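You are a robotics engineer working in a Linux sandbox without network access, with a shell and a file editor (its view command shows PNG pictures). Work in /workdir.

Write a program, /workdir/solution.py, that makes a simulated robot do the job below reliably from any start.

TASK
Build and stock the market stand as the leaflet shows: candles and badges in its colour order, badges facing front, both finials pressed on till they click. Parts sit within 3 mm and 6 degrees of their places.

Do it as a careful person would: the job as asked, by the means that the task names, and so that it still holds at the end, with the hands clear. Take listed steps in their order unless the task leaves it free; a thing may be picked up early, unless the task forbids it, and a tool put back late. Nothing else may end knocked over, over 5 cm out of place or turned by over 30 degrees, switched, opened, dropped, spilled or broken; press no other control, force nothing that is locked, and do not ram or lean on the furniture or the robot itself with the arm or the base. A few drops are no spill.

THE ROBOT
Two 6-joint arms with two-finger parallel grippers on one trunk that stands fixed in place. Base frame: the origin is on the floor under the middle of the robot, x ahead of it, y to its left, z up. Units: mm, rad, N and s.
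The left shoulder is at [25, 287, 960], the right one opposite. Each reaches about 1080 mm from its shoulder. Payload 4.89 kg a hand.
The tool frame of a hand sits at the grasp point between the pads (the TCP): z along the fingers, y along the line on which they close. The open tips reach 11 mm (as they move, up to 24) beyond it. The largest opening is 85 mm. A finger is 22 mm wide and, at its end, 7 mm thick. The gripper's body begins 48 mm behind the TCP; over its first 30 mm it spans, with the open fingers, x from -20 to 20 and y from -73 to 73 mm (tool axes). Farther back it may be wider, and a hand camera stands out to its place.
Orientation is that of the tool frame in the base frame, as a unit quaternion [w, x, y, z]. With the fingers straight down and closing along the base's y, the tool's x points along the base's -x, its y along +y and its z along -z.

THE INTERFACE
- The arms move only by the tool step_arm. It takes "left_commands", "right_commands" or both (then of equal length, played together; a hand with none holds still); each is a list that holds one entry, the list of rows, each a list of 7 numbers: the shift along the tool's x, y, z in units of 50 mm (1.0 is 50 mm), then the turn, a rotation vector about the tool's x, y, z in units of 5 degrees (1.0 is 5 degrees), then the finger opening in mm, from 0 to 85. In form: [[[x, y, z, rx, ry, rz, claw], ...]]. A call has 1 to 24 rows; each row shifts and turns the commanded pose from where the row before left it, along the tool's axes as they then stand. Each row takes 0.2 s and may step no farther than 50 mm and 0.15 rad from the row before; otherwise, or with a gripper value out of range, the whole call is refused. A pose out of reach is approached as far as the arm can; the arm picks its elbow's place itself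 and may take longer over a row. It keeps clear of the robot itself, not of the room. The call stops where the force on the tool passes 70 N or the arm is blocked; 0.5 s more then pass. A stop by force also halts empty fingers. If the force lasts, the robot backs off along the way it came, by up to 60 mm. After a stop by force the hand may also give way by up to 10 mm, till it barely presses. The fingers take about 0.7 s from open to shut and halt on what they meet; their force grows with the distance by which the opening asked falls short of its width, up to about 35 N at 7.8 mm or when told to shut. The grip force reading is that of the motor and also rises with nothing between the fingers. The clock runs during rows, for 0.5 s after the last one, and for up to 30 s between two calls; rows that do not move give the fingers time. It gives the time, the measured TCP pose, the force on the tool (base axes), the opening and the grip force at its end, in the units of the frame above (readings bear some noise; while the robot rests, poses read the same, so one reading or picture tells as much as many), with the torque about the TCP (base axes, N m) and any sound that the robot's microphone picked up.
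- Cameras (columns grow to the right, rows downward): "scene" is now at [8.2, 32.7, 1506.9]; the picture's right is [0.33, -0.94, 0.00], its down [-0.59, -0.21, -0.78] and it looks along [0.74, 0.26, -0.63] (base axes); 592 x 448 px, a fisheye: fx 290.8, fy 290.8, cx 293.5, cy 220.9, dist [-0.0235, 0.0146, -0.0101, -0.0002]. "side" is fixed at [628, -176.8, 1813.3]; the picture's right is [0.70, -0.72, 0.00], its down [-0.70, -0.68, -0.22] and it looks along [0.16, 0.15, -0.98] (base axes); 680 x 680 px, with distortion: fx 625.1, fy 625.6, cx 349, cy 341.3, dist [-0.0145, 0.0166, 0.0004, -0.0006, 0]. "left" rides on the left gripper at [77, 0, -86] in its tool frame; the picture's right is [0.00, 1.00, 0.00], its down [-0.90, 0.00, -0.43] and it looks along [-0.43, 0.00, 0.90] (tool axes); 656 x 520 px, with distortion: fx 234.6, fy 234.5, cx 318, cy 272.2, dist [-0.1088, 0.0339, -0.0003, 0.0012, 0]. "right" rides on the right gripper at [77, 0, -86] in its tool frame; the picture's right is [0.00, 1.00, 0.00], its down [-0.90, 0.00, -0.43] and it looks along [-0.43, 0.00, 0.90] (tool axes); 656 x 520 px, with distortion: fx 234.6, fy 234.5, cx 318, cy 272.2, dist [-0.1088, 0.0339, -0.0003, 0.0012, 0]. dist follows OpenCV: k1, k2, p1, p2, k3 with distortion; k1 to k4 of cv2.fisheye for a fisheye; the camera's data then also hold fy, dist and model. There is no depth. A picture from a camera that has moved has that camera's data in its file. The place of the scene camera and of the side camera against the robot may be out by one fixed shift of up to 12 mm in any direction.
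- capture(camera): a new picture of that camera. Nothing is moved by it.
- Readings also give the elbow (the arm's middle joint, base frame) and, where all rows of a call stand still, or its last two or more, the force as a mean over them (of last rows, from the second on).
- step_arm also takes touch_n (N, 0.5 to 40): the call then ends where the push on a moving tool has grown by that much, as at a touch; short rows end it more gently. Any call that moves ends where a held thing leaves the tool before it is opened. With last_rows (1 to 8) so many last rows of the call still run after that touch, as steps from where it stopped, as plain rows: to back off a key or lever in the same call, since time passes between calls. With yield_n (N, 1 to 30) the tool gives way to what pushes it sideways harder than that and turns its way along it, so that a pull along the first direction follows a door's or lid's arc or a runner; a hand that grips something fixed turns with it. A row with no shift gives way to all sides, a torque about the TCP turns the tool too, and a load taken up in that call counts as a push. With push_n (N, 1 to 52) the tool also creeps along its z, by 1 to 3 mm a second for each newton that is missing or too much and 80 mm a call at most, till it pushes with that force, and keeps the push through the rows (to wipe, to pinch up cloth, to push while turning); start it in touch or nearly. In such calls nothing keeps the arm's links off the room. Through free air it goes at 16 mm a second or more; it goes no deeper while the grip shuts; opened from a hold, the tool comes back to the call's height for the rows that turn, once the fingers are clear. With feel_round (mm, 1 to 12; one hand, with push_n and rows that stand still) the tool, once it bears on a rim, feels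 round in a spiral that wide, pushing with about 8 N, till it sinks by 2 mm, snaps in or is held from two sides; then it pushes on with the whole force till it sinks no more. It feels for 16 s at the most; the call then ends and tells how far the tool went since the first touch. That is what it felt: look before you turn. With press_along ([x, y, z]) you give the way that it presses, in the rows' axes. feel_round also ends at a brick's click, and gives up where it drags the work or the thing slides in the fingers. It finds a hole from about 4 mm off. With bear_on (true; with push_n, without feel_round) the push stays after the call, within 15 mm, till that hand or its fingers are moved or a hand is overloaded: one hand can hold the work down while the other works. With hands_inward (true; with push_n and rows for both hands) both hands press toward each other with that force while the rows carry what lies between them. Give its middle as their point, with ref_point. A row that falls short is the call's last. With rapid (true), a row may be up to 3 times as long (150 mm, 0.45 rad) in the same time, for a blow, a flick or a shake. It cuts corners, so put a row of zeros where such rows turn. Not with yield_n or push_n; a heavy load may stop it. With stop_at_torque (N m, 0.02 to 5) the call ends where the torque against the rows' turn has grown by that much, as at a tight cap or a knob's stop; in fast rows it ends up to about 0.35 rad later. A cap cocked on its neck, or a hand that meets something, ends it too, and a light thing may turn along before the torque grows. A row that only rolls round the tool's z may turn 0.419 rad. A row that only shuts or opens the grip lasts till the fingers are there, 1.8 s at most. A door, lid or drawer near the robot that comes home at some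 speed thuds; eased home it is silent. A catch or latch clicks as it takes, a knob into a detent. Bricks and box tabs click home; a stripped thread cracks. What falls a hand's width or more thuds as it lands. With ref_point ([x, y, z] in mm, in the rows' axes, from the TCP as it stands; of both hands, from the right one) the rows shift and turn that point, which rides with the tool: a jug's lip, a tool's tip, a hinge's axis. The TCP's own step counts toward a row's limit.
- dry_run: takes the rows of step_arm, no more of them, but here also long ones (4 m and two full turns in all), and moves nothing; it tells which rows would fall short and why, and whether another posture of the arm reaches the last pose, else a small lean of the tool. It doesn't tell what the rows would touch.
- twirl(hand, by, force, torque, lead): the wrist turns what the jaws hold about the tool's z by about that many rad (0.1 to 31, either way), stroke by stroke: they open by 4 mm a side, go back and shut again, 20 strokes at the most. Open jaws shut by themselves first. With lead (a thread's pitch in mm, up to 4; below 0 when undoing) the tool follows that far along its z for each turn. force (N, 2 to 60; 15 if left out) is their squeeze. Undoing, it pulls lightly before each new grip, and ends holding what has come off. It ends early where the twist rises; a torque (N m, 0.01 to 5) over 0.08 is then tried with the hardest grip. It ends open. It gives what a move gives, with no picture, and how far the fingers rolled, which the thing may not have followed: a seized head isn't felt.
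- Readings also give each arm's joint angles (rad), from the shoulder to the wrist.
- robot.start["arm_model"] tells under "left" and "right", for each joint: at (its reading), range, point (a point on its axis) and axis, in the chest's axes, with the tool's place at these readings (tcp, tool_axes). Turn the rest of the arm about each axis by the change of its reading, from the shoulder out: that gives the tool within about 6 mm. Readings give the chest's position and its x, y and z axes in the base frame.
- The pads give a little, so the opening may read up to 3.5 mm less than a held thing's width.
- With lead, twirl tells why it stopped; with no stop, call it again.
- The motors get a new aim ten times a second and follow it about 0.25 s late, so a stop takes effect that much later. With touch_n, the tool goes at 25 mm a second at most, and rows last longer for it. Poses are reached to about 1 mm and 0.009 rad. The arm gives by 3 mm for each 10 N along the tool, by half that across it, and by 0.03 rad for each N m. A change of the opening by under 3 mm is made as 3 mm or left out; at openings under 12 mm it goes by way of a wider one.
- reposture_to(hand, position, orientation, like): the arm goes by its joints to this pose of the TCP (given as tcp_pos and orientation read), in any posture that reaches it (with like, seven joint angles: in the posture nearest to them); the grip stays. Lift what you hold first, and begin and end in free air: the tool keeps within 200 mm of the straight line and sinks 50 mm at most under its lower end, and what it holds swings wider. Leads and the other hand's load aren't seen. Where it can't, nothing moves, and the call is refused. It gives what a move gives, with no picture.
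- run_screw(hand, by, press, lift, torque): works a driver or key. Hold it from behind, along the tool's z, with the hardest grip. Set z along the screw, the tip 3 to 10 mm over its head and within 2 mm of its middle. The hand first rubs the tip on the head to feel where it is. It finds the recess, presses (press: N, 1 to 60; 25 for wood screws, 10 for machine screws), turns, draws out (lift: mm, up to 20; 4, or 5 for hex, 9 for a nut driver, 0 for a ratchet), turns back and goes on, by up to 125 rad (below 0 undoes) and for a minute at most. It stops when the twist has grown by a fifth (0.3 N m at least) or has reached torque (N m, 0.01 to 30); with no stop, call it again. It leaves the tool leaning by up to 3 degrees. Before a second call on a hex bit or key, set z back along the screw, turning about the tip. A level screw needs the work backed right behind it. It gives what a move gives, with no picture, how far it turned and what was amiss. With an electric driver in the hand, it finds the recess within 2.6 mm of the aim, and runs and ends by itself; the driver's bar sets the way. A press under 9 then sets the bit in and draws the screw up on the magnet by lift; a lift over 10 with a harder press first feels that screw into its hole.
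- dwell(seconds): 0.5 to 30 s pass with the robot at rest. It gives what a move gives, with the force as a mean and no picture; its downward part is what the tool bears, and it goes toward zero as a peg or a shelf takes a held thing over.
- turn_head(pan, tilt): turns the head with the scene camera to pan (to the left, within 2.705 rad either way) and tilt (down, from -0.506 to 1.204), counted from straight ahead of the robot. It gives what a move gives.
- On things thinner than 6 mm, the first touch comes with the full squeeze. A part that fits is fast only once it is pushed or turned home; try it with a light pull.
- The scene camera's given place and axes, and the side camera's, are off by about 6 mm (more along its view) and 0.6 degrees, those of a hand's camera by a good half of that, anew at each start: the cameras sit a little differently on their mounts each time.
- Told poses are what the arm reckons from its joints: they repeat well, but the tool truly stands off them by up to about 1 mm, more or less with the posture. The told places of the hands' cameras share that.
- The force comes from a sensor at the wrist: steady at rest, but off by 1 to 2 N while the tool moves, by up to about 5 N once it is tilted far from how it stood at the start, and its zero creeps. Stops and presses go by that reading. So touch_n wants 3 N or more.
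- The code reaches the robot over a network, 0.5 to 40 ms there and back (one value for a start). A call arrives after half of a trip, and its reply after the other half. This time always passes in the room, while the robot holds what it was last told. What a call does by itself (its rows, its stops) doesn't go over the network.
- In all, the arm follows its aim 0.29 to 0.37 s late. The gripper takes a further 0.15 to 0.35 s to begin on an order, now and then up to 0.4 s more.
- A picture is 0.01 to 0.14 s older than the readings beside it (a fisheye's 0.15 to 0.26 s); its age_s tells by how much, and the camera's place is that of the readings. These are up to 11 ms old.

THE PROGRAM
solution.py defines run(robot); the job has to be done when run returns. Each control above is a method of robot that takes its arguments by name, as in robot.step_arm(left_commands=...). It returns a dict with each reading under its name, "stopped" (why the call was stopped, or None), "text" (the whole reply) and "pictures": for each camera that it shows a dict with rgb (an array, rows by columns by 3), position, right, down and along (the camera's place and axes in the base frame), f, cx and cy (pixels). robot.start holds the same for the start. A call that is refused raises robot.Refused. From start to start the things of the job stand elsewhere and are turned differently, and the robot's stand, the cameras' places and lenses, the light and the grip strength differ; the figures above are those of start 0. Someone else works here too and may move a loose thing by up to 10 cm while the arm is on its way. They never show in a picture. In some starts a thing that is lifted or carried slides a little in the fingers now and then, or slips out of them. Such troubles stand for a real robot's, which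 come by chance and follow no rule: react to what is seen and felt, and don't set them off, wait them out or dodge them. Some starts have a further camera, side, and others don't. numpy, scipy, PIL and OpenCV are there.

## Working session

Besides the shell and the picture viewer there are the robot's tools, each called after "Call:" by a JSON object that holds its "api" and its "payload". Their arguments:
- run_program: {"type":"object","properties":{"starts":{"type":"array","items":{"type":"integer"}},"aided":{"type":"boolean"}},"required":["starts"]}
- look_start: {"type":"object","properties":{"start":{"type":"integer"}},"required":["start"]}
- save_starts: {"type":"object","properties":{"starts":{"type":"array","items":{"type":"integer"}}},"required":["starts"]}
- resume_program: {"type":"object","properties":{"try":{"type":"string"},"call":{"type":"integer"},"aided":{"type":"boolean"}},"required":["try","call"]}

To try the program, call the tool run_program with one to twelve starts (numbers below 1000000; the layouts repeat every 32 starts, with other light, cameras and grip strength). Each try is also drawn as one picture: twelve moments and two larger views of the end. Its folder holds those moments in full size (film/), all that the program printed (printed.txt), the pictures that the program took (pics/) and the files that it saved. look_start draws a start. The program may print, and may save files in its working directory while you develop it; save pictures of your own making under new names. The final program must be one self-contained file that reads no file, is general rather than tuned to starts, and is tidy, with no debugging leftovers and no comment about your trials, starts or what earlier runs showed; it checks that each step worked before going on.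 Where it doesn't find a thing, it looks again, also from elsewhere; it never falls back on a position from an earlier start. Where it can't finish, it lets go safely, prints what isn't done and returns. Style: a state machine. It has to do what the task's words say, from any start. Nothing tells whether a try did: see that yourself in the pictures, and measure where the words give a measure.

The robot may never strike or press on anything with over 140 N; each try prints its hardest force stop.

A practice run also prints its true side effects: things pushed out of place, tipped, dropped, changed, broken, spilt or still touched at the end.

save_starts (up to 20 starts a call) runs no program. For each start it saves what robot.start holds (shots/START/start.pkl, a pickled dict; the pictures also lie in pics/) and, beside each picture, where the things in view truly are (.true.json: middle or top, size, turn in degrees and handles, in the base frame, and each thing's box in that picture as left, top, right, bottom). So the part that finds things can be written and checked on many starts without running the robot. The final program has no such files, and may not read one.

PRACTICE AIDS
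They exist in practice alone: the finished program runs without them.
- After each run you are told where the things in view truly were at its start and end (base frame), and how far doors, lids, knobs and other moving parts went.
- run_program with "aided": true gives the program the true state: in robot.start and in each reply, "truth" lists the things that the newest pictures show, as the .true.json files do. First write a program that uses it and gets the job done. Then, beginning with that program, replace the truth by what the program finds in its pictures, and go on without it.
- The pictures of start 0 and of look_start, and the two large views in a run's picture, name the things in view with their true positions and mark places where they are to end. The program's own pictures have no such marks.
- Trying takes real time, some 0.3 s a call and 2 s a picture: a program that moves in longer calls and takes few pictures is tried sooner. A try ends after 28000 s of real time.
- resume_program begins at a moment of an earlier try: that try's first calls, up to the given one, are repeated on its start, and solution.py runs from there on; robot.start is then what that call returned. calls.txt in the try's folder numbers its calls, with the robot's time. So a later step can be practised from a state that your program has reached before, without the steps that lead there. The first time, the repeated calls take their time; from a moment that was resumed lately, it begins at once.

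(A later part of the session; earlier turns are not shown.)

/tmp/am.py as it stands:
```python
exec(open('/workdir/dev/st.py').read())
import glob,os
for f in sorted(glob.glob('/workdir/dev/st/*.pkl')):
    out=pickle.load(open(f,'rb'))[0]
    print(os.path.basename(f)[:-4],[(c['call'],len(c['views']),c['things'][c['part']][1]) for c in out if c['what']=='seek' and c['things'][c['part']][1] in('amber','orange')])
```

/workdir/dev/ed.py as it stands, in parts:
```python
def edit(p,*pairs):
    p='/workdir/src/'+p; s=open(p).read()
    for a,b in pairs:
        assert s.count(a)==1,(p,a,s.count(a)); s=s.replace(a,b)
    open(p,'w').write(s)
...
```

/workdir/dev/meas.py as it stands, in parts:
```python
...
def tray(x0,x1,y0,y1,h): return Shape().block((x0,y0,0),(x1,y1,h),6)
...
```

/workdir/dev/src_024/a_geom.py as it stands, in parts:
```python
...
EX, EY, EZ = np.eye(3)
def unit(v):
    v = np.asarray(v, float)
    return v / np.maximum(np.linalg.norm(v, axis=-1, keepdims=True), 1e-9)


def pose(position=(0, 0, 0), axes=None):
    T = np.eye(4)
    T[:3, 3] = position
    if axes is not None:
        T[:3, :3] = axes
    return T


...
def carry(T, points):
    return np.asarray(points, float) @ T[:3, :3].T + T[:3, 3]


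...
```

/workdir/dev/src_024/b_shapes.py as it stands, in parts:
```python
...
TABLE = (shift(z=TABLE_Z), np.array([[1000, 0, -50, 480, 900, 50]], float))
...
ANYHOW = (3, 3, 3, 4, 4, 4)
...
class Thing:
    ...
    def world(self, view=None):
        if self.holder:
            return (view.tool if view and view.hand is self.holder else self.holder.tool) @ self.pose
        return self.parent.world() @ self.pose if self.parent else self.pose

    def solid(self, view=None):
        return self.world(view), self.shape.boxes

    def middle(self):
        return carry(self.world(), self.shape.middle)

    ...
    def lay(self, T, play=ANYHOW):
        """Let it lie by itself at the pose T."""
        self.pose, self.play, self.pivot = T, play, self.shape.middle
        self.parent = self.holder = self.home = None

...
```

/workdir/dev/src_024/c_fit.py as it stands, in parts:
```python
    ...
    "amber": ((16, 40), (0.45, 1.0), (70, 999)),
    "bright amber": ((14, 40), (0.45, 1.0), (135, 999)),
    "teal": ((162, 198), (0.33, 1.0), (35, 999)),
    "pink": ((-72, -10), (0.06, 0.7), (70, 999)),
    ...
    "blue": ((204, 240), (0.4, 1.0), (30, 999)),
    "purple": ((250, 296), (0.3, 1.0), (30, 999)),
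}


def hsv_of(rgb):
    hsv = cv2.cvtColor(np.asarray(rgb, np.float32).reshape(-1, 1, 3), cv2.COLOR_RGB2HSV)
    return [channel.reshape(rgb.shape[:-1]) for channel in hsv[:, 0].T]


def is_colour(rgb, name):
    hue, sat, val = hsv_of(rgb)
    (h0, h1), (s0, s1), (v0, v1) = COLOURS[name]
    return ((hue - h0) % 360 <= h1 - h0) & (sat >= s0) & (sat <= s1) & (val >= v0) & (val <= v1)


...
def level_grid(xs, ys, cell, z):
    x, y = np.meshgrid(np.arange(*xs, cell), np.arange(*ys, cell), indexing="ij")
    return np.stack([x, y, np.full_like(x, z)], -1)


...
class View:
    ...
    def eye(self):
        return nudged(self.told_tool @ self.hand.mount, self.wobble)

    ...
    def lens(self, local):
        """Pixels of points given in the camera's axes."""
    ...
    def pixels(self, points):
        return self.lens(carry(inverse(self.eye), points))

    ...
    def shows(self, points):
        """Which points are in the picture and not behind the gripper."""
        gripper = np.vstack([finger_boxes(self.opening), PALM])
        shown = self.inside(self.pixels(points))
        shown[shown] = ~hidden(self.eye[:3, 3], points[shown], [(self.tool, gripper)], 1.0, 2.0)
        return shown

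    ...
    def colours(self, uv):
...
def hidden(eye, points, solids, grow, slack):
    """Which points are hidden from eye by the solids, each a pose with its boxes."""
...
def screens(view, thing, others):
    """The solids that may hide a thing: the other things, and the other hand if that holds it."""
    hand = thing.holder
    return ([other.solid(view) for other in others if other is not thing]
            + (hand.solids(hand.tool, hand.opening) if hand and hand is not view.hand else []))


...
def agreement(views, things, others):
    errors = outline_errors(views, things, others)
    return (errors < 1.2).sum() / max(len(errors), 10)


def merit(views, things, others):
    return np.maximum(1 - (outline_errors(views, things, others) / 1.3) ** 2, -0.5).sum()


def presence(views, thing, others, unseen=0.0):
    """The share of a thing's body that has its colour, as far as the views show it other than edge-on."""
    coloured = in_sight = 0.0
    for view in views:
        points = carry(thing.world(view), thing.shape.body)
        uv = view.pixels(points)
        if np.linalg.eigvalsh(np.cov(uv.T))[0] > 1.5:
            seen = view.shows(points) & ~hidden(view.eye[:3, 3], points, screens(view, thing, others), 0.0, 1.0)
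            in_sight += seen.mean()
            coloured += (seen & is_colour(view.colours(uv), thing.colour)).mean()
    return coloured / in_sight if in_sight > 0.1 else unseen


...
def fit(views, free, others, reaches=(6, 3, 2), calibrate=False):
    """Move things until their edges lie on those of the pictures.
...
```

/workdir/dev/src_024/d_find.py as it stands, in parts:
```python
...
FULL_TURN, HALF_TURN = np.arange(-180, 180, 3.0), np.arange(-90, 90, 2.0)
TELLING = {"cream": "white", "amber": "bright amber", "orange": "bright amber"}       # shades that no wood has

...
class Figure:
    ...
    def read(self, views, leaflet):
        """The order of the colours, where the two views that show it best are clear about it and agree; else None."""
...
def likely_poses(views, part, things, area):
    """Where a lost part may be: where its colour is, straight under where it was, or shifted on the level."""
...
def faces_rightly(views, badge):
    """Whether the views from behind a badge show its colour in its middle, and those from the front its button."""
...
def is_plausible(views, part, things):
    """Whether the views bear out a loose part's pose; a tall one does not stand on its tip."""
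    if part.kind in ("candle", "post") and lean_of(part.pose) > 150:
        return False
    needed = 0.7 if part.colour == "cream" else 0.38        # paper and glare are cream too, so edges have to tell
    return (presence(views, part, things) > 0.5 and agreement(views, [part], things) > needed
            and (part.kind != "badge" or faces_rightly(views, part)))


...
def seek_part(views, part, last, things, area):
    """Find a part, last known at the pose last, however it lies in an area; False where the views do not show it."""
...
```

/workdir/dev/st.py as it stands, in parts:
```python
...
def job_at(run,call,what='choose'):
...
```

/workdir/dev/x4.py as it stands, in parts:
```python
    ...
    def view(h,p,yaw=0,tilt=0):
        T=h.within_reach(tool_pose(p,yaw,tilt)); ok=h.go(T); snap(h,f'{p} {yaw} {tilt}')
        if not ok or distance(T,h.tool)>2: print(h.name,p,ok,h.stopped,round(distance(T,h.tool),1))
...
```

```bash
cd /workdir && for i in $(seq 50); do [ -f dev/st/027_start213.pkl ] && break; sleep 10; done; cat /tmp/st213.log; python /tmp/am.py | tail -1; cat > /tmp/am2.py <<'EOF'
exec(open('/workdir/dev/st.py').read())
J,p=job_at('027_start213',430,'seek'); J2,_=job_at('027_start213',460,'seek')
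ims=[]
for v in J.seen+J2.seen[2:5]:
    im=np.clip(v.rgb,0,255).astype(np.uint8)[:,:,::-1].copy()
    im[is_colour(v.rgb,'amber')]=(255,0,0); im[is_colour(v.rgb,'bright amber')]=(0,255,0); ims.append(im)
    uv=v.pixels(np.array([[1010,-232,757.],[1030,-237,754.]]))
    print(uv.round(),[x.round(2).tolist() for x in hsv_of(v.colours(uv))],v.hand.gain)
cv2.imwrite('/workdir/v/a.png',np.vstack([np.hstack(ims[:3]),np.hstack(ims[3:6])]))
EOF
python /tmp/am2.py
```

```text
027_start213 37 {'calls': 921, 't': 1559.0, 'pics': 247}
027_start213 [(434, 3, 'amber'), (441, 6, 'amber'), (466, 7, 'amber'), (483, 3, 'amber'), (490, 6, 'amber'), (530, 3, 'amber'), (556, 7, 'amber'), (563, 10, 'amber'), (575, 3, 'amber'), (599, 7, 'amber'), (611, 3, 'amber'), (636, 7, 'amber'), (643, 10, 'amber'), (655, 3, 'amber'), (681, 7, 'amber'), (688, 10, 'amber'), (708, 3, 'amber'), (734, 7, 'amber'), (741, 10, 'amber'), (753, 3, 'amber'), (777, 7, 'amber'), (789, 3, 'amber'), (815, 7, 'amber'), (822, 10, 'amber'), (834, 3, 'amber'), (860, 7, 'amber'), (867, 10, 'amber'), (879, 3, 'amber'), (904, 7, 'amber'), (911, 10, 'amber')]
[[351. 234.]
 [346. 244.]] [[33.52000045776367, 32.31999969482422], [0.4300000071525574, 0.4399999976158142], [225.9199981689453, 223.36000061035156]] [1.  1.  0.9]
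[[362. 225.]
 [372. 232.]] [[31.719999313354492, 33.22999954223633], [0.5299999713897705, 0.46000000834465027], [203.10000610351562, 215.27999877929688]] [1.  1.  0.9]
[[285. 288.]
 [271. 289.]] [[33.33000183105469, 31.799999237060547], [0.550000011920929, 0.5600000023841858], [215.3800048828125, 211.9199981689453]] [1.  1.  0.9]
[[327. 309.]
 [324. 317.]] [[33.4900016784668, 33.470001220703125], [0.4399999976158142, 0.41999998688697815], [233.24000549316406, 233.60000610351562]] [1.  0.9 0.9]
[[300. 247.]
 [298. 255.]] [[33.040000915527344, 32.720001220703125], [0.38999998569488525, 0.3799999952316284], [241.05999755859375, 239.16000366210938]] [1.  0.9 0.9]
[[136. 177.]
 [143. 185.]] [[27.68000030517578, 25.239999771118164], [0.6100000143051147, 0.7099999785423279], [190.75999450683594, 161.8300018310547]] [1.  0.9 0.9]
```

View /workdir/v/a.png

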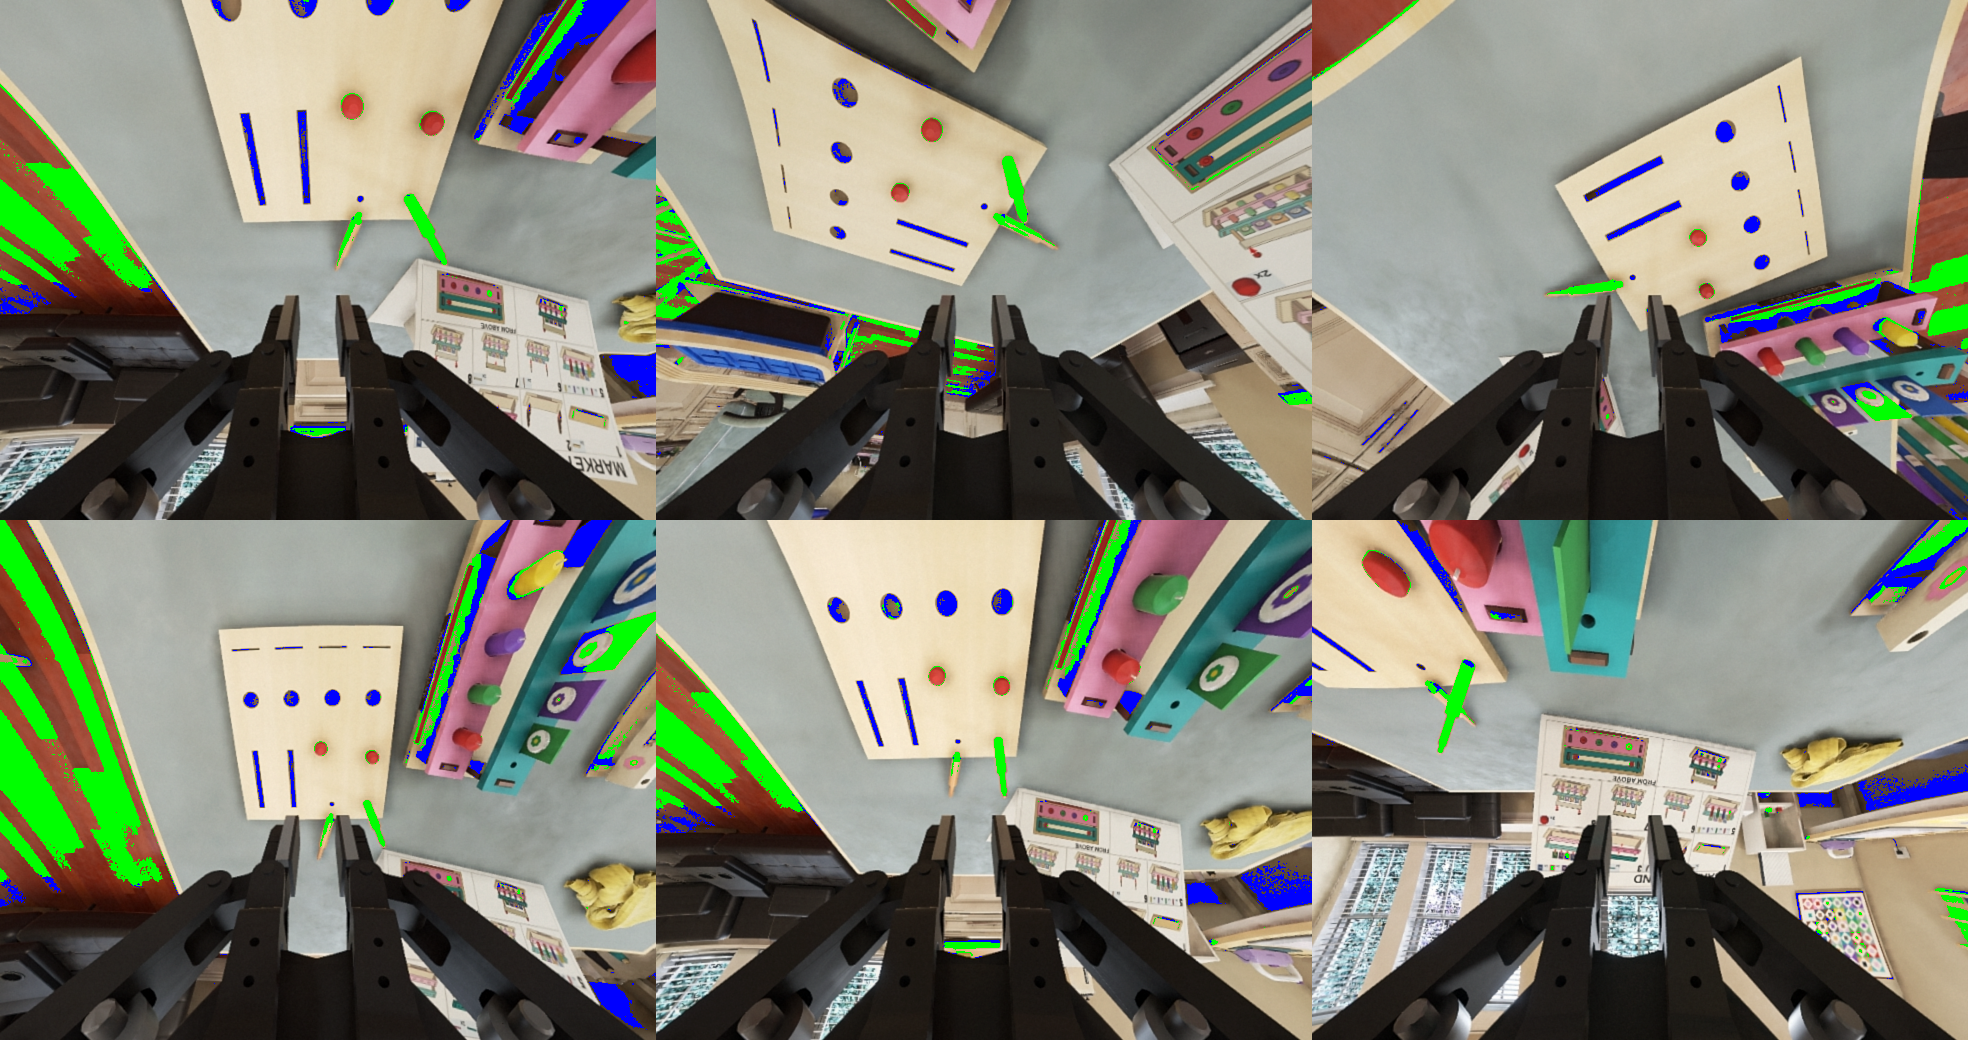

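```bash
cd /workdir && cat > /tmp/am3.py <<'EOF'
exec(open('/workdir/dev/st.py').read())
C=[('015_start152',344),('015_start152',1330),('015_start153',346),('015_start153',1093),('015_start154',309),('015_start154',1156),('015_start155',361),('015_start156',493),('015_start156',1183),('015_start157',453),('015_start157',1160),('017_start161',356),('017_start162',253),('017_start164',307),('019_start188',493),('023_start192',510),('023_start194',499),('023_start195',479),('023_start197',489),('023_start198',583),('023_start199',556),('027_start213',441)]
for run,call in C:
    J,p=job_at(run,call,'seek')
    if '213' in run:
        d=unit(np.array([1033-975,-238+226,-14.])); p.lay(pose(np.array([1033,-238,754])-63.5*d,np.c_[np.cross(unit(np.cross(d,EZ)),d),unit(np.cross(d,EZ)),d])); fit(J.seen[:3],{p:ANYHOW},J.things,(8,5,3,2)); print(p.pose[:3,3],p.pose[:3,2]*100)
    else:
        _,q=job_at(run,call,'choose'); p.lay(q.world())
    own=[];oth=[];n=0
    for v in J.seen:
        pts=carry(p.world(),p.shape.body); s=v.shows(pts)&~hidden(v.eye[:3,3],pts,screens(v,p,J.things),0,1)
        own.append(v.colours(v.pixels(pts))[s])
        rays=1500*level_grid((-1.8,1.8),(-1.8,1.8),0.009,1.0); far=carry(v.eye,rays.reshape(-1,3)); e=v.eye[:3,3]; c=v.colours(v.lens(rays)).reshape(-1,3)
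        h,s,val=hsv_of(c); m=(h>14)&(h<40)&(s*val>55)&v.shows(far)
        m[m]=hidden(e,far[m],[TABLE],0,0)&~hidden(e,far[m],[t.solid(v) for t in J.things if t.colour in('amber','orange') or t.kind=='leaflet'],4,0)
        hit=e+(far[m]-e)*((740-e[2])/(far[m,2]-e[2]))[:,None]; m[m]=(hit[:,0]>J.area[0][0])&(hit[:,0]<J.area[0][1])&(hit[:,1]>J.area[1][0])&(hit[:,1]<J.area[1][1])
        oth.append(c[m])
    own=np.vstack(own);oth=np.vstack(oth); ch=lambda c:np.ptp(c,axis=1)
    print(run,p.colour,'own chroma',np.percentile(ch(own),(10,25,50)).round(),'old %.2f'%is_colour(own,'bright amber').mean(),'amber %.2f'%is_colour(own,p.colour).mean(),'| false old',is_colour(oth,'bright amber').sum(),[int((ch(oth)>t).sum()) for t in (70,75,80,85,90,95)])
EOF
python /tmp/am3.py
```

```text
015_start152 orange own chroma [160. 165. 172.] old 1.00 amber 1.00 | false old 719 [5456, 1700, 695, 472, 326, 217]
015_start152 amber own chroma [111. 117. 139.] old 1.00 amber 1.00 | false old 972 [23025, 9845, 2867, 846, 319, 169]
015_start153 orange own chroma [153. 155. 158.] old 1.00 amber 1.00 | false old 347 [829, 445, 289, 203, 136, 85]Traceback (most recent call last):
  File "/tmp/am3.py", line 19, in <module>
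    print(run,p.colour,'own chroma',np.percentile(ch(own),(10,25,50)).round(),'old %.2f'%is_colour(own,'bright amber').mean(),'amber %.2f'%is_colour(own,p.colour).mean(),'| false old',is_colour(oth,'bright amber').sum(),[int((ch(oth)>t).sum()) for t in (70,75,80,85,90,95)])
                                    ~~~~~~~~~~~~~^^^^^^^^^^^^^^^^^^^^
    return _quantile_unchecked(
        a, q, axis, out, overwrite_input, method, keepdims, weights)
    return _ureduce(a,
                    func=_quantile_ureduce_func,
    ...<5 lines>...
                    overwrite_input=overwrite_input,
                    method=method)
    r = func(a, **kwargs)
    result = _quantile(arr,
                       quantiles=q,
    ...<2 lines>...
                       out=out,
                       weights=wgt)
    slices_having_nans = np.isnan(arr[-1, ...])
                                  ~~~^^^^^^^^^
IndexError: index -1 is out of bounds for axis 0 with size 0
```

```bash
cd /workdir && sed -i "s/_,q=job_at(run,call,'choose'); p.lay(q.world())/K,_=job_at(run,call,'choose'); p.lay(K.things[J.things.index(p)].world())/" /tmp/am3.py && python /tmp/am3.py 2>&1 | tail -26
```

```text
015_start152 orange own chroma [160. 165. 172.] old 1.00 amber 1.00 | false old 719 [5456, 1700, 695, 472, 326, 217]
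015_start152 amber own chroma [111. 117. 139.] old 1.00 amber 1.00 | false old 972 [23025, 9845, 2867, 846, 319, 169]
015_start153 orange own chroma [153. 155. 158.] old 1.00 amber 1.00 | false old 347 [829, 445, 289, 203, 136, 85]
015_start153 amber own chroma [ 88. 105. 112.] old 0.94 amber 1.00 | false old 130 [318, 196, 130, 87, 56, 27]
015_start154 orange own chroma [46. 49. 52.] old 0.00 amber 0.92 | false old 2545 [9039, 4017, 2729, 2489, 2308, 2157]
015_start154 amber own chroma [38. 41. 44.] old 0.00 amber 0.92 | false old 2146 [7131, 3770, 2563, 1966, 1781, 1634]
015_start155 orange own chroma [160. 163. 168.] old 1.00 amber 1.00 | false old 1074 [12605, 5342, 1479, 655, 367, 242]
015_start156 orange own chroma [171. 176. 184.] old 1.00 amber 1.00 | false old 1234 [20317, 8286, 2409, 694, 481, 358]
015_start156 amber own chroma [117. 124. 144.] old 0.99 amber 1.00 | false old 1262 [42894, 25483, 11514, 4907, 2006, 670]
015_start157 orange own chroma [166. 174. 181.] old 0.99 amber 0.99 | false old 1131 [22231, 10140, 3588, 1207, 703, 539]
015_start157 amber own chroma [115. 120. 143.] old 1.00 amber 1.00 | false old 1461 [33538, 22310, 11210, 4447, 2158, 1304]
017_start161 orange own chroma [ 88. 116. 155.] old 0.77 amber 0.98 | false old 1995 [45419, 31504, 18586, 7012, 2327, 1250]
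017_start162 orange own chroma [169. 183. 192.] old 0.98 amber 0.99 | false old 1796 [31336, 22177, 14240, 6437, 2010, 752]
017_start164 orange own chroma [152. 158. 162.] old 1.00 amber 1.00 | false old 689 [2667, 1186, 649, 476, 311, 201]
019_start188 amber own chroma [104. 119. 130.] old 0.97 amber 0.97 | false old 2348 [14480, 6898, 3487, 2141, 735, 451]
023_start192 amber own chroma [64. 69. 73.] old 0.83 amber 0.93 | false old 2778 [10510, 6233, 3255, 1435, 924, 783]
023_start194 amber own chroma [121. 129. 142.] old 1.00 amber 1.00 | false old 1118 [25990, 17399, 8059, 2934, 1048, 567]
023_start195 amber own chroma [119. 124. 131.] old 1.00 amber 1.00 | false old 3182 [10202, 5015, 2403, 1287, 773, 519]
023_start197 amber own chroma [126. 135. 141.] old 0.99 amber 0.99 | false old 679 [23096, 12816, 4650, 1635, 533, 305]
023_start198 amber own chroma [110. 119. 132.] old 0.98 amber 1.00 | false old 686 [4122, 1566, 711, 432, 231, 154]
023_start199 amber own chroma [119. 125. 135.] old 1.00 amber 1.00 | false old 1236 [13673, 6396, 2934, 1417, 819, 496]
[ 972.7 -226.6  766.3] [ 96.6 -17.7 -18.8]
027_start213 amber own chroma [ 89.  95. 103.] old 0.67 amber 0.69 | false old 924 [1119, 715, 470, 303, 164, 82]
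```

```bash
cd /workdir && python - <<'EOF'
exec(open('dev/ed.py').read())
edit('c_fit.py',('''    "bright amber": ((14, 40), (0.45, 1.0), (135, 999)),
''','''    "vivid amber": ((14, 40), (0.37, 1.0), (120, 999)),
'''),
('''    "purple": ((250, 296), (0.3, 1.0), (30, 999)),
}
''','''    "purple": ((250, 296), (0.3, 1.0), (30, 999)),
}
LEAST_CHROMA = {"vivid amber": 91}      # saturation times brightness; wood has less, both lit and shaded
'''),
('''    return ((hue - h0) % 360 <= h1 - h0) & (sat >= s0) & (sat <= s1) & (val >= v0) & (val <= v1)
''','''    return (((hue - h0) % 360 <= h1 - h0) & (sat >= s0) & (sat <= s1) & (val >= v0) & (val <= v1)
            & (sat * val >= LEAST_CHROMA.get(name, 0)))
'''),
('''def presence(views, thing, others, unseen=0.0):
    """The share of a thing's body that has its colour, as far as the views show it other than edge-on."""''',
'''def presence(views, thing, others, unseen=0.0, shade=None):
    """The share of a thing's body that has its colour, or this shade, where the views show it other than edge-on."""'''),
('is_colour(view.colours(uv), thing.colour)','is_colour(view.colours(uv), shade or thing.colour)'))
edit('d_find.py',('"amber": "bright amber", "orange": "bright amber"}       #','"amber": "vivid amber", "orange": "vivid amber"}       #'),
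('''    needed = 0.7 if part.colour == "cream" else 0.38        # paper and glare are cream too, so edges have to tell
    return (presence(views, part, things) > 0.5 and agreement(views, [part], things) > needed
            and (part.kind != "badge" or faces_rightly(views, part)))''',
'''    if part.colour == "cream":          # paper and glare are cream too, so edges have to tell
        return presence(views, part, things) > 0.5 and agreement(views, [part], things) > 0.7
    return (presence(views, part, things, shade=TELLING.get(part.colour)) > 0.5
            and agreement(views, [part], things) > 0.38 and (part.kind != "badge" or faces_rightly(views, part)))'''))
EOF
grep -n "bright amber" src/*.py; ./build.sh; cat > /tmp/am4.py <<'EOF'
exec(open('/workdir/dev/st.py').read())
import sys,time
C=[('027_start213',434),('027_start213',466),('027_start213',556),('023_start192',500),('023_start192',520),('015_start154',300),('015_start154',372),('015_start154',1149),('015_start152',337),('015_start152',1321),('015_start153',339),('015_start153',1084),('015_start155',354),('015_start156',486),('015_start156',1172),('015_start157',446),('015_start157',1149),('017_start161',325),('017_start161',349),('017_start162',246),('017_start164',300),('019_start188',483),('023_start194',488),('023_start195',472),('023_start197',480),('023_start198',574),('023_start199',545)]
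for run,call in C[int(sys.argv[1])::2]:
    J,p=job_at(run,call,'seek'); K,_=job_at(run,call,'choose'); q=K.things[J.things.index(p)]; t0=time.time()
    ok=seek_part(J.seen,p,p.world(),J.things,J.area or ((580,1270),(-560,640)))
    print(run,call,p.colour,ok,p.middle(),p.pose[:3,2],round(agreement(J.seen,[p],J.things),2),'| later',q.middle(),q.world()[:3,2],round(time.time()-t0),flush=True)
EOF
(OMP_NUM_THREADS=1 python /tmp/am4.py 0 > /tmp/o0 2>&1 &  OMP_NUM_THREADS=1 python /tmp/am4.py 1 > /tmp/o1 2>&1; wait); sort /tmp/o0 /tmp/o1
```

```text
015_start152 1321 amber True [ 978.3 -149.2  802.5] [-0.  0.  1.] 0.57 | later [ 977.  -148.9  805.3] [-0. -0.  1.] 4
015_start152 337 orange True [ 752.5 -306.8  759.1] [ 1.  -0.1  0. ] 0.99 | later [ 752.4 -306.7  759.4] [ 1.  -0.1  0. ] 5
015_start153 1084 amber True [ 945.9 -175.   809.1] [-0.  0.  1.] 0.9 | later [ 945.3 -174.7  808.5] [-0. -0.  1.] 5
015_start153 339 orange True [ 731.1 -293.1  759.7] [1.  0.1 0. ] 0.99 | later [ 730.9 -293.2  760.4] [1.  0.1 0. ] 3
015_start154 1149 amber True [1103.1 -259.7  751.7] [ 1.  -0.2 -0.2] 0.84 | later [ 974.9 -294.2  748.1] [-1.   0.   0.2] 4
015_start154 300 orange True [ 819.  -346.9  760. ] [ 1. -0.  0.] 0.93 | later [ 813.3 -100.5  798.6] [-1.  -0.1  0. ] 4
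015_start154 372 orange True [ 818.9 -347.2  758.3] [-1.  0. -0.] 0.9 | later [ 818.9 -346.9  759.6] [-1.  0. -0.] 7
015_start155 354 orange True [ 744.  -295.8  759.6] [1. 0. 0.] 0.98 | later [ 744.  -295.9  759.9] [1. 0. 0.] 4
015_start156 1172 amber True [ 995.9 -224.9  808. ] [-0. -0.  1.] 0.96 | later [ 994.8 -225.6  808.5] [-0. -0.  1.] 4
015_start156 486 orange True [ 786.7 -343.5  759.7] [ 1. -0. -0.] 0.99 | later [ 786.7 -343.5  759.7] [1. 0. 0.] 4
015_start157 1149 amber True [1001.5 -289.3  804.1] [-0.  0.  1.] 0.67 | later [ 998.9 -289.3  808.5] [-0. -0.  1.] 5
015_start157 446 orange True [ 788.2 -355.3  761.4] [ 1.  -0.1 -0.2] 0.98 | later [ 788.2 -355.3  760.7] [ 1.  -0.1 -0.2] 5
017_start161 325 orange False [ 691.5 -119.8  961.3] [-0.  -0.1  1. ] 0.05 | later [ 719.3 -164.2  759.3] [-0.  -0.8 -0.6] 4
017_start161 349 orange True [1010.8 -608.5  762.1] [-0.9  0.3  0.3] 0.37 | later [ 719.3 -164.2  759.3] [-0.  -0.8 -0.6] 8
017_start162 246 orange True [ 698.9 -166.2  759. ] [0.3 0.8 0.5] 0.97 | later [ 699.3 -166.1  757.5] [0.3 0.8 0.5] 5
017_start164 300 orange True [ 777.7 -400.2  758.2] [1. 0. 0.] 0.61 | later [ 777.7 -400.2  759. ] [ 1.  0. -0.] 4
019_start188 483 amber True [1037.5  111.3  746.9] [-0.1  1.   0. ] 0.74 | later [1037.3  110.6  747. ] [-0.1  1.  -0. ] 5
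023_start192 500 amber True [ 995.9 -176.7  749.2] [-1. -0.  0.] 0.69 | later [871.  196.8 739. ] [ 1.  -0.1  0.2] 3
023_start192 520 amber True [ 992.3 -174.2  753. ] [ 1.  -0.1 -0.1] 0.75 | later [ 997.9 -177.2  747. ] [-1. -0.  0.] 3
023_start194 488 amber True [ 956.3 -223.6  808.3] [-0.  0.  1.] 0.96 | later [ 956.2 -224.2  808.5] [ 0. -0.  1.] 5
023_start195 472 amber True [ 782.8 -188.6  763.3] [-0.9 -0.4 -0. ] 0.86 | later [ 783.  -188.6  763. ] [-0.9 -0.4 -0. ] 4
023_start197 480 amber True [ 903.2 -276.7  763.7] [-0.4  0.9 -0. ] 0.86 | later [ 903.6 -276.9  763. ] [-0.4  0.9 -0. ] 5
023_start198 574 amber True [ 994.9 -126.1  810. ] [-0.  0.  1.] 0.93 | later [ 995.  -126.7  808.5] [-0.  0.  1.] 5
023_start199 545 amber True [ 912.5 -205.4  765.1] [-0.3  1.  -0. ] 0.9 | later [ 912.8 -205.2  763. ] [-0.3  1.  -0. ] 4
027_start213 434 amber True [1000.3 -231.7  760.9] [-1.   0.2  0.2] 0.5 | later [773.8 -74.9 756.3] [-1.  -0.1  0.2] 4
027_start213 466 amber False [ 956.4 -226.7  984.9] [0. 0. 1.] 0.0 | later [773.8 -74.9 756.3] [-1.  -0.1  0.2] 7
027_start213 556 amber False [773.9 -74.6 757. ] [-1.  -0.1  0.2] 0.45 | later [783.3 -83.2 767.4] [-1.   0.   0.1] 6
```

```bash
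cd /workdir && cat > /tmp/am5.py <<'EOF'
exec(open('/workdir/dev/st.py').read())
d=unit(np.array([96.6,-17.7,-18.8])); TRUE=pose(np.array([972.7,-226.6,766.3]),np.c_[np.cross(unit(np.cross(d,EZ)),d),unit(np.cross(d,EZ)),d])
for call in (434,466,556):
    J,p=job_at('027_start213',call,'seek'); V=J.seen; print(call,J.area)
    for T in likely_poses(V,p,J.things,J.area)[:6]+[TRUE]:
        p.lay(T); m=p.middle()
        for v in V: v.wobble=np.zeros(6)
        fit(V,{p:ANYHOW},J.things,(8,5,3,2))
        print(m,T[:3,2],'->',p.middle(),p.pose[:3,2],'%.2f %.2f %.2f %.0f'%(presence(V,p,J.things),presence(V,p,J.things,shade='vivid amber'),agreement(V,[p],J.things),merit(V,[p],J.things)))
    print([round(presence([v],p,J.things,shade='vivid amber'),2) for v in V])
    for v in V:
        c=v.colours(v.pixels(carry(p.pose,p.shape.body))); print(np.percentile(np.ptp(c,axis=1),(10,50)),np.percentile(100*hsv_of(c)[1],(10,50)),np.percentile(hsv_of(c)[0],(10,50,90)),end=' | ')
        c=v.colours(v.pixels(carry(J.tray.pose,[(0,-20,16),(-60,0,16),(0,90,16)]))); print(np.ptp(c,axis=1),hsv_of(c)[0])
EOF
python /tmp/am5.py
```

```text
434 [(np.float64(576.0), np.float64(1276.0)), (np.float64(-564.0), np.float64(664.0))]
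[ 992.  -231.1  763. ] [-1.   0.2  0.2] -> [ 994.8 -230.7  763.2] [-1.   0.2  0.2] 0.57 0.80 0.40 26
[ 992.  -231.1  763. ] [ 1.  -0.2 -0.2] -> [ 995.  -230.9  762.8] [ 0.9 -0.2 -0.3] 0.55 0.62 0.40 11
[1001.1 -233.   760.4] [-0.9  0.1  0.3] -> [1000.3 -231.7  760.9] [-1.   0.2  0.2] 0.57 0.81 0.50 86
[1001.1 -233.   760.4] [ 0.9 -0.1 -0.3] -> [ 999.2 -231.5  761.1] [ 0.9 -0.2 -0.3] 0.60 0.68 0.40 16
[ 953.9 -554.9  791.8] [0.8 0.4 0.4] -> [ 953.  -557.7  789.6] [0.8 0.5 0.4] 1.00 1.00 0.58 41
[ 953.9 -554.9  791.8] [-0.8 -0.4 -0.4] -> [ 953.8 -556.9  788.2] [-0.8 -0.5 -0.4] 1.00 1.00 0.51 26
[1034.  -237.8  754.4] [ 1.  -0.2 -0.2] -> [1034.1 -237.8  754.4] [ 1.  -0.2 -0.2] 0.61 0.84 0.55 118
[np.float64(0.81), np.float64(0.79), np.float64(0.95)]
[89.7 97.3] [39.7 44.4] [30.5 32.7 33.7] | [49.8 50.9 41.3] [41.6 42.4 40.7]
[88.4 98.6] [41.1 45.6] [30.5 32.9 34.7] | [38.7 42.5 42.3] [42.  42.9 42.6]
[101.6 116.6] [47.3 53.6] [29.8 32.7 34. ] | [48.7 46.9 44.7] [41.4 41.8 41.4]
466 [(np.float64(576.0), np.float64(1276.0)), (np.float64(-564.0), np.float64(664.0))]
[1014.2 -570.3  770.4] [0.7 0.6 0.4] -> [1012.7 -566.2  769. ] [0.6 0.7 0.4] 0.48 0.77 0.18 -107
[1014.2 -570.3  770.4] [-0.7 -0.6 -0.4] -> [1011.9 -567.9  765.3] [-0.6 -0.7 -0.5] 0.50 0.57 0.26 -76
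[1003.8 -570.5  769.2] [0.7 0.6 0.4] -> [1006.  -571.3  764.5] [0.6 0.6 0.5] 0.58 0.73 0.22 -91
[1003.8 -570.5  769.2] [-0.7 -0.6 -0.4] -> [1003.1 -565.5  770.8] [-0.6 -0.7 -0.4] 0.38 0.69 0.21 -89
[1020.8 -569.5  770. ] [0.8 0.4 0.3] -> [1022.8 -563.8  767.5] [0.8 0.6 0.3] 0.56 0.64 0.26 -63
[1020.8 -569.5  770. ] [-0.8 -0.4 -0.3] -> [1019.9 -566.5  769.2] [-0.7 -0.6 -0.4] 0.42 0.57 0.19 -109
[1034.  -237.8  754.4] [ 1.  -0.2 -0.2] -> [1034.6 -238.7  753.7] [ 1.  -0.2 -0.2] 0.51 0.75 0.47 126
[np.float64(0.8), np.float64(0.68), np.float64(0.83), np.float64(0.89), np.float64(0.44), np.float64(0.63), np.float64(0.68)]
[ 82.9 107.3] [43.5 55.5] [24.6 26.4 29.6] | [70.5 68.4 35.3] [273.4 271.1  43.7]
[12.3 90.9] [10.3 52.7] [24.7 26.  48.4] | [45.9 42.  83.6] [ 28.4  11.1 177.2]
[ 89.  100.2] [39.6 43.8] [29.9 32.9 33.7] | [49.7 51.  41.4] [42.4 40.8 41.6]
[90.7 95.5] [38.4 40.9] [30.4 32.5 33.3] | [50.3 51.7 43.3] [40.2 41.1 40.3]
[ 80.2 109.5] [36.5 58.7] [25.2 26.2 28.1] | [49.3 49.3 52.6] [41.2 41.2 41.5]
[ 83.3 101.6] [39.3 51.1] [26.4 28.3 30. ] | [50.2 51.9 52.3] [40.3 40.4 40.8]
[ 82.6 101.1] [37.8 49.1] [27.3 29.1 31.1] | [51.3 56.9 46.2] [40.7 40.5 42.3]
556 [(np.float64(576.0), np.float64(1276.0)), (np.float64(-564.0), np.float64(664.0))]
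[1014.1 -567.9  770.9] [0.7 0.6 0.4] -> [1009.7 -565.2  768.2] [0.6 0.7 0.4] 0.48 0.78 0.17 -112
[1014.1 -567.9  770.9] [-0.7 -0.6 -0.4] -> [1013.5 -562.5  772.9] [-0.7 -0.6 -0.4] 0.36 0.70 0.20 -103
[1004.1 -570.7  768.3] [0.7 0.5 0.4] -> [1008.3 -570.8  764.4] [0.7 0.5 0.5] 0.56 0.74 0.23 -78
[1004.1 -570.7  768.3] [-0.7 -0.5 -0.4] -> [1001.7 -567.2  767.2] [-0.7 -0.6 -0.4] 0.39 0.67 0.19 -99
[1008.  -569.8  770.8] [0.9 0.4 0.3] -> [1009.8 -573.8  767.1] [0.8 0.4 0.4] 0.56 0.83 0.24 -82
[1008.  -569.8  770.8] [-0.9 -0.4 -0.3] -> [1005.4 -566.2  769.3] [-0.8 -0.5 -0.3] 0.38 0.66 0.18 -102
[1034.  -237.8  754.4] [ 1.  -0.2 -0.2] -> [1034.2 -238.2  754.3] [ 1.  -0.2 -0.2] 0.50 0.70 0.42 74
[np.float64(0.79), np.float64(0.53), np.float64(0.93), np.float64(0.77), np.float64(0.52), np.float64(0.67), np.float64(0.57)]
[ 75.5 102.9] [44.6 54.4] [24.4 25.8 27.8] | [69.4 72.5 52.9] [272.3 271.5  38.7]
[ 7.9 62.9] [ 6.6 44.6] [23.4 26.2 71.5] | [49.4 31.6 29.3] [31.3 26.8 32.8]
[ 93.  102.6] [41.1 43.9] [30.5 32.4 33.4] | [49.7 51.4 40.2] [41.4 40.6 41.9]
[86.8 95.4] [37.8 40.7] [30.2 32.5 33.4] | [49.5 49.3 42.5] [42.2 40.  38. ]
[72.2 92.1] [31.6 46.5] [26.  27.3 28.7] | [52.5 52.5 52. ] [37.5 37.5 41.4]
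[80.8 97.4] [36.3 44.1] [28.1 29.7 31.7] | [45.6 44.8 47.8] [41.8 43.9 43.1]
[77.5 91.4] [36.1 43.4] [28.6 30.1 31.5] | [50.5 54.6 41.9] [41.  40.8 43.4]
```

```bash
cd /workdir; wc -l src/*.py; cat build.sh; cat src/e_arm.py
```

```text
    85 src/a_geom.py
   307 src/b_shapes.py
   343 src/c_fit.py
   340 src/d_find.py
   175 src/e_arm.py
   459 src/f_plan.py
   757 src/g_job.py
  2466 total
#!/bin/bash
# build.sh [final | RUN CALL]
cd /workdir
if [ "$1" = final ]; then cat src/*.py | grep -v '#dev$' > solution.py
else cat src/*.py dev/tail.py > solution.py
  [ -n "$1" ] && sed -i "s/^RESUME = None/RESUME = ('$1', $2)/" solution.py
fi
python -m py_compile solution.py
# ---------------------------------------------------------------------------
# The arms
# ---------------------------------------------------------------------------

DOWN = turn(EY, 180)            # the tool with its fingers down and its camera on the robot's side
ARM_LENGTH = 817.0              # upper arm and forearm
WRIST_LINK, TOOL_LENGTH = 100.0, 242.0
MAX_STRETCH = ARM_LENGTH - 9.0
MAX_ROLL, MAX_LEAN = 168.0, 70.0
STIFFNESS = 3.3                 # N for each mm that the arm gives
PAD_MIDDLE = np.array([0, 0, 12.0])
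WRIST_BOX = np.array([[0, 0, 0, 55, 55, 55]], float)


class Trouble(Exception):
    """A step did not work out."""


def tool_pose(position, yaw=0.0, tilt=0.0, cant=0.0):
    """Tilt swings the fingers away from the camera's side; cant swings them along the closing line."""
    return pose(position) @ turn(EZ, yaw) @ turn((cant, -tilt, 0), 1) @ DOWN


def tool_angles(T):
    upright = T @ DOWN
    swing = unit(np.cross(EZ, upright[:3, 2])) * lean_of(upright)
    yaw = yaw_of(turn(swing, -1) @ upright)
    cant, pitch, _ = carry(turn(EZ, -yaw), swing)
    return np.array([yaw, -pitch, cant])


def way_out(T, slant):
    """The way along which the open fingers leave a part at the tool pose T: so many degrees off the steepest."""
    up = EZ - T[2, 1] * T[:3, 1]
    return carry(turn(T[:3, 1], slant), unit(up) if np.linalg.norm(up) > 0.7 else -T[:3, 2])


class Hand:
    """One arm with its gripper and camera."""

    def __init__(self, robot, name):
        self.robot, self.name = robot, name
        self.sign = 1.0 if name == "left" else -1.0
        start, model = robot.start, robot.start["arm_model"][name]
        points = np.array(model["point"], float)
        self.shoulder = points[0] + start["chest position"]
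        self.offset = float((points[5] - points[0]) @ np.array(model["axis"][1]))
        u, _, vt = np.linalg.svd(np.array(model["tool_axes"], float).T)
        self.told_mount = inverse(pose(start[name + "_tcp_pos"], u @ vt)) @ camera_pose(start["pictures"][name])
        self.mount, self.gain = self.told_mount.copy(), np.ones(3, np.float32)
        self.claw, self.load, self.skew, self.sounds = 85.0, None, np.eye(4), ""
        self.note(start)
        self.free_force = self.force        # the last reading with nothing touched

    def note(self, reply):
        w, x, y, z = reply[self.name + "_orientation"]
        self.tool = pose(reply[self.name + "_tcp_pos"], Rotation.from_quat([x, y, z, w]).as_matrix()) @ self.skew
        self.force = np.array(reply[self.name + "_force"], float)
        self.opening = float(reply[self.name + "_opening"])
        self.stopped = reply.get("stopped")
        self.sounds += reply.get("heard") or ""

    def posture(self, T):
        """Stretch of the arm, roll of the last joint, and the places of the wrist's joints, for tool poses."""
        x, z = T[..., :3, 0], T[..., :3, 2]
        wrist = T[..., :3, 3] - TOOL_LENGTH * z
        dx, dy = wrist[..., 0] - self.shoulder[0], wrist[..., 1] - self.shoulder[1]
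        heading = np.arctan2(dy, dx) - np.arcsin(np.clip(self.offset / np.hypot(dx, dy), -1, 1))
        across = np.stack([-np.sin(heading), np.cos(heading), 0 * heading], -1)
        link = unit(np.cross(z, across))
        knuckle = wrist - WRIST_LINK * link
        forearm_end = knuckle - self.offset * across
        roll = np.degrees(np.arctan2((np.cross(link, x) * z).sum(-1), -(link * x).sum(-1)))
        return np.linalg.norm(forearm_end - self.shoulder, axis=-1), roll, (knuckle, forearm_end)

    def strain(self, T):
        """How awkward tool poses are for the arm; endless where it cannot reach them."""
        stretch, roll, (knuckle, forearm_end) = self.posture(T)
        lean = np.degrees(np.arccos(np.clip(-T[..., 2, 2], -1, 1)))
        sideways = np.abs((unit(knuckle - forearm_end) * T[..., :3, 2]).sum(-1))
        cost = (np.maximum(stretch - 750, 0) / 45) ** 2 + (np.maximum(np.abs(roll) - 135, 0) / 25) ** 2
        cost = cost + (roll / 250) ** 2 + (np.maximum(lean - 48, 0) / 12) ** 2
        fits = (stretch <= MAX_STRETCH) & (np.abs(roll) <= MAX_ROLL) & (lean <= MAX_LEAN) & (sideways < 0.88)
        return np.where(fits, cost, np.inf)

    def within_reach(self, T):
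        """The pose, drawn level toward the shoulder as far as is needed to reach it."""
        for _ in range(8):
            excess = self.posture(T)[0] - MAX_STRETCH
            if excess <= 0:
                break
            T = pose(unit((self.shoulder - T[:3, 3]) * (1, 1, 0)) * (excess + 1.0)) @ T
        return T

    def solids(self, T, opening):
        wrist = [(pose(point), WRIST_BOX) for point in self.posture(T)[2]]
        return [(T, np.vstack([finger_boxes(opening), HAND_BODY]))] + wrist

    def line(self, A, B, step=45.0):
        """Poses from A to B, turning the way round that the last joint allows."""
        first, last = tool_angles(A), tool_angles(B)
        wanted = self.posture(B)[1] - self.posture(A)[1]
        change = last - first
        change[0] -= 360 * np.round((change[0] - wanted) / 360)
        count = int(max(1, np.ceil(distance(A, B) / step), np.ceil(np.abs(change).sum() / 8.0)))
        poses = [tool_pose(A[:3, 3] + s * (B[:3, 3] - A[:3, 3]), *(first + s * change))
                 for s in np.arange(1, count + 1) / count]
        return [self.within_reach(T) for T in poses[:-1]] + [B]

    def follow(self, poses, **options):
        """Go through the poses; False where the move was stopped."""
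        rows, last = [], self.tool
        for T in poses:
            twist = twist_between(last, T)
            count = int(max(1, np.ceil(np.linalg.norm(twist[:3]) / 49), np.ceil(np.linalg.norm(twist[3:]) / 0.145)))
            for i in range(count):
                along = spin(twist[3:] * i / count).T @ twist[:3]
                rows.append([*along / count / 50, *np.degrees(twist[3:]) / count / 5])
            last = T
        for chunk in np.array_split(np.array(rows), -(-len(rows) // 24)):
            self.send(chunk, **options)
            if self.stopped:
                return False
        return True

    def send(self, rows, **options):
        commands = [[[float(v) for v in row] + [float(self.claw)] for row in rows]]
        self.note(self.robot.step_arm(**{self.name + "_commands": commands}, **options))
        if self.load and (self.opening < 1.0 or "left the tool" in (self.stopped or "")):
            self.let_go()
            raise Trouble("the part slipped out of the fingers")

    def go(self, T, step=45.0, **options):
        return self.follow(self.line(self.tool, T, step), **options)

    def glide(self, offset, step=45.0, **options):
        """Shift the tool without turning it."""
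        count = int(np.ceil(max(np.linalg.norm(offset), 0.1) / step))
        return self.follow([pose(np.array(offset) * (i + 1) / count) @ self.tool for i in range(count)], **options)

    def rise(self, height, step=45.0, **options):
        return self.glide((self.within_reach(shift(z=height) @ self.tool) - self.tool)[:3, 3], step, **options)

    def press(self, force, **options):
        """Push straight down."""
        self.send(np.zeros((3, 6)), push_n=force, press_along=[float(v) for v in -self.tool[2, :3]], **options)

    def bears(self):
        """Whether something under the hand has stopped it or holds it up."""
        return bool(self.stopped) or self.force[2] > self.free_force[2] + 2.2

    def grip(self, opening):
        self.claw = opening
        self.send(np.zeros((1, 6)))

    def take(self, thing, held):
        """From now on the thing rides with the tool, at the pose held, and slides about the pads if at all."""
        closing = np.abs(held[1, :3])
        thing.lay(held, np.r_[1.5 - 1.1 * closing, 0.4 + 1.6 * closing])
        self.load, thing.holder, thing.home = thing, self, held
        thing.pivot = carry(inverse(held), PAD_MIDDLE)

    def let_go(self):
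        self.load.lay(self.load.world())
        self.load = None

    def look(self):
        return View(self, self.robot.capture(camera=self.name)["pictures"][self.name], self.opening)

    def trust(self, view):
        """Take the tool to be where a fitted view, just taken, has it."""
        self.skew = inverse(view.told_tool) @ view.tool
        self.tool = view.tool
```

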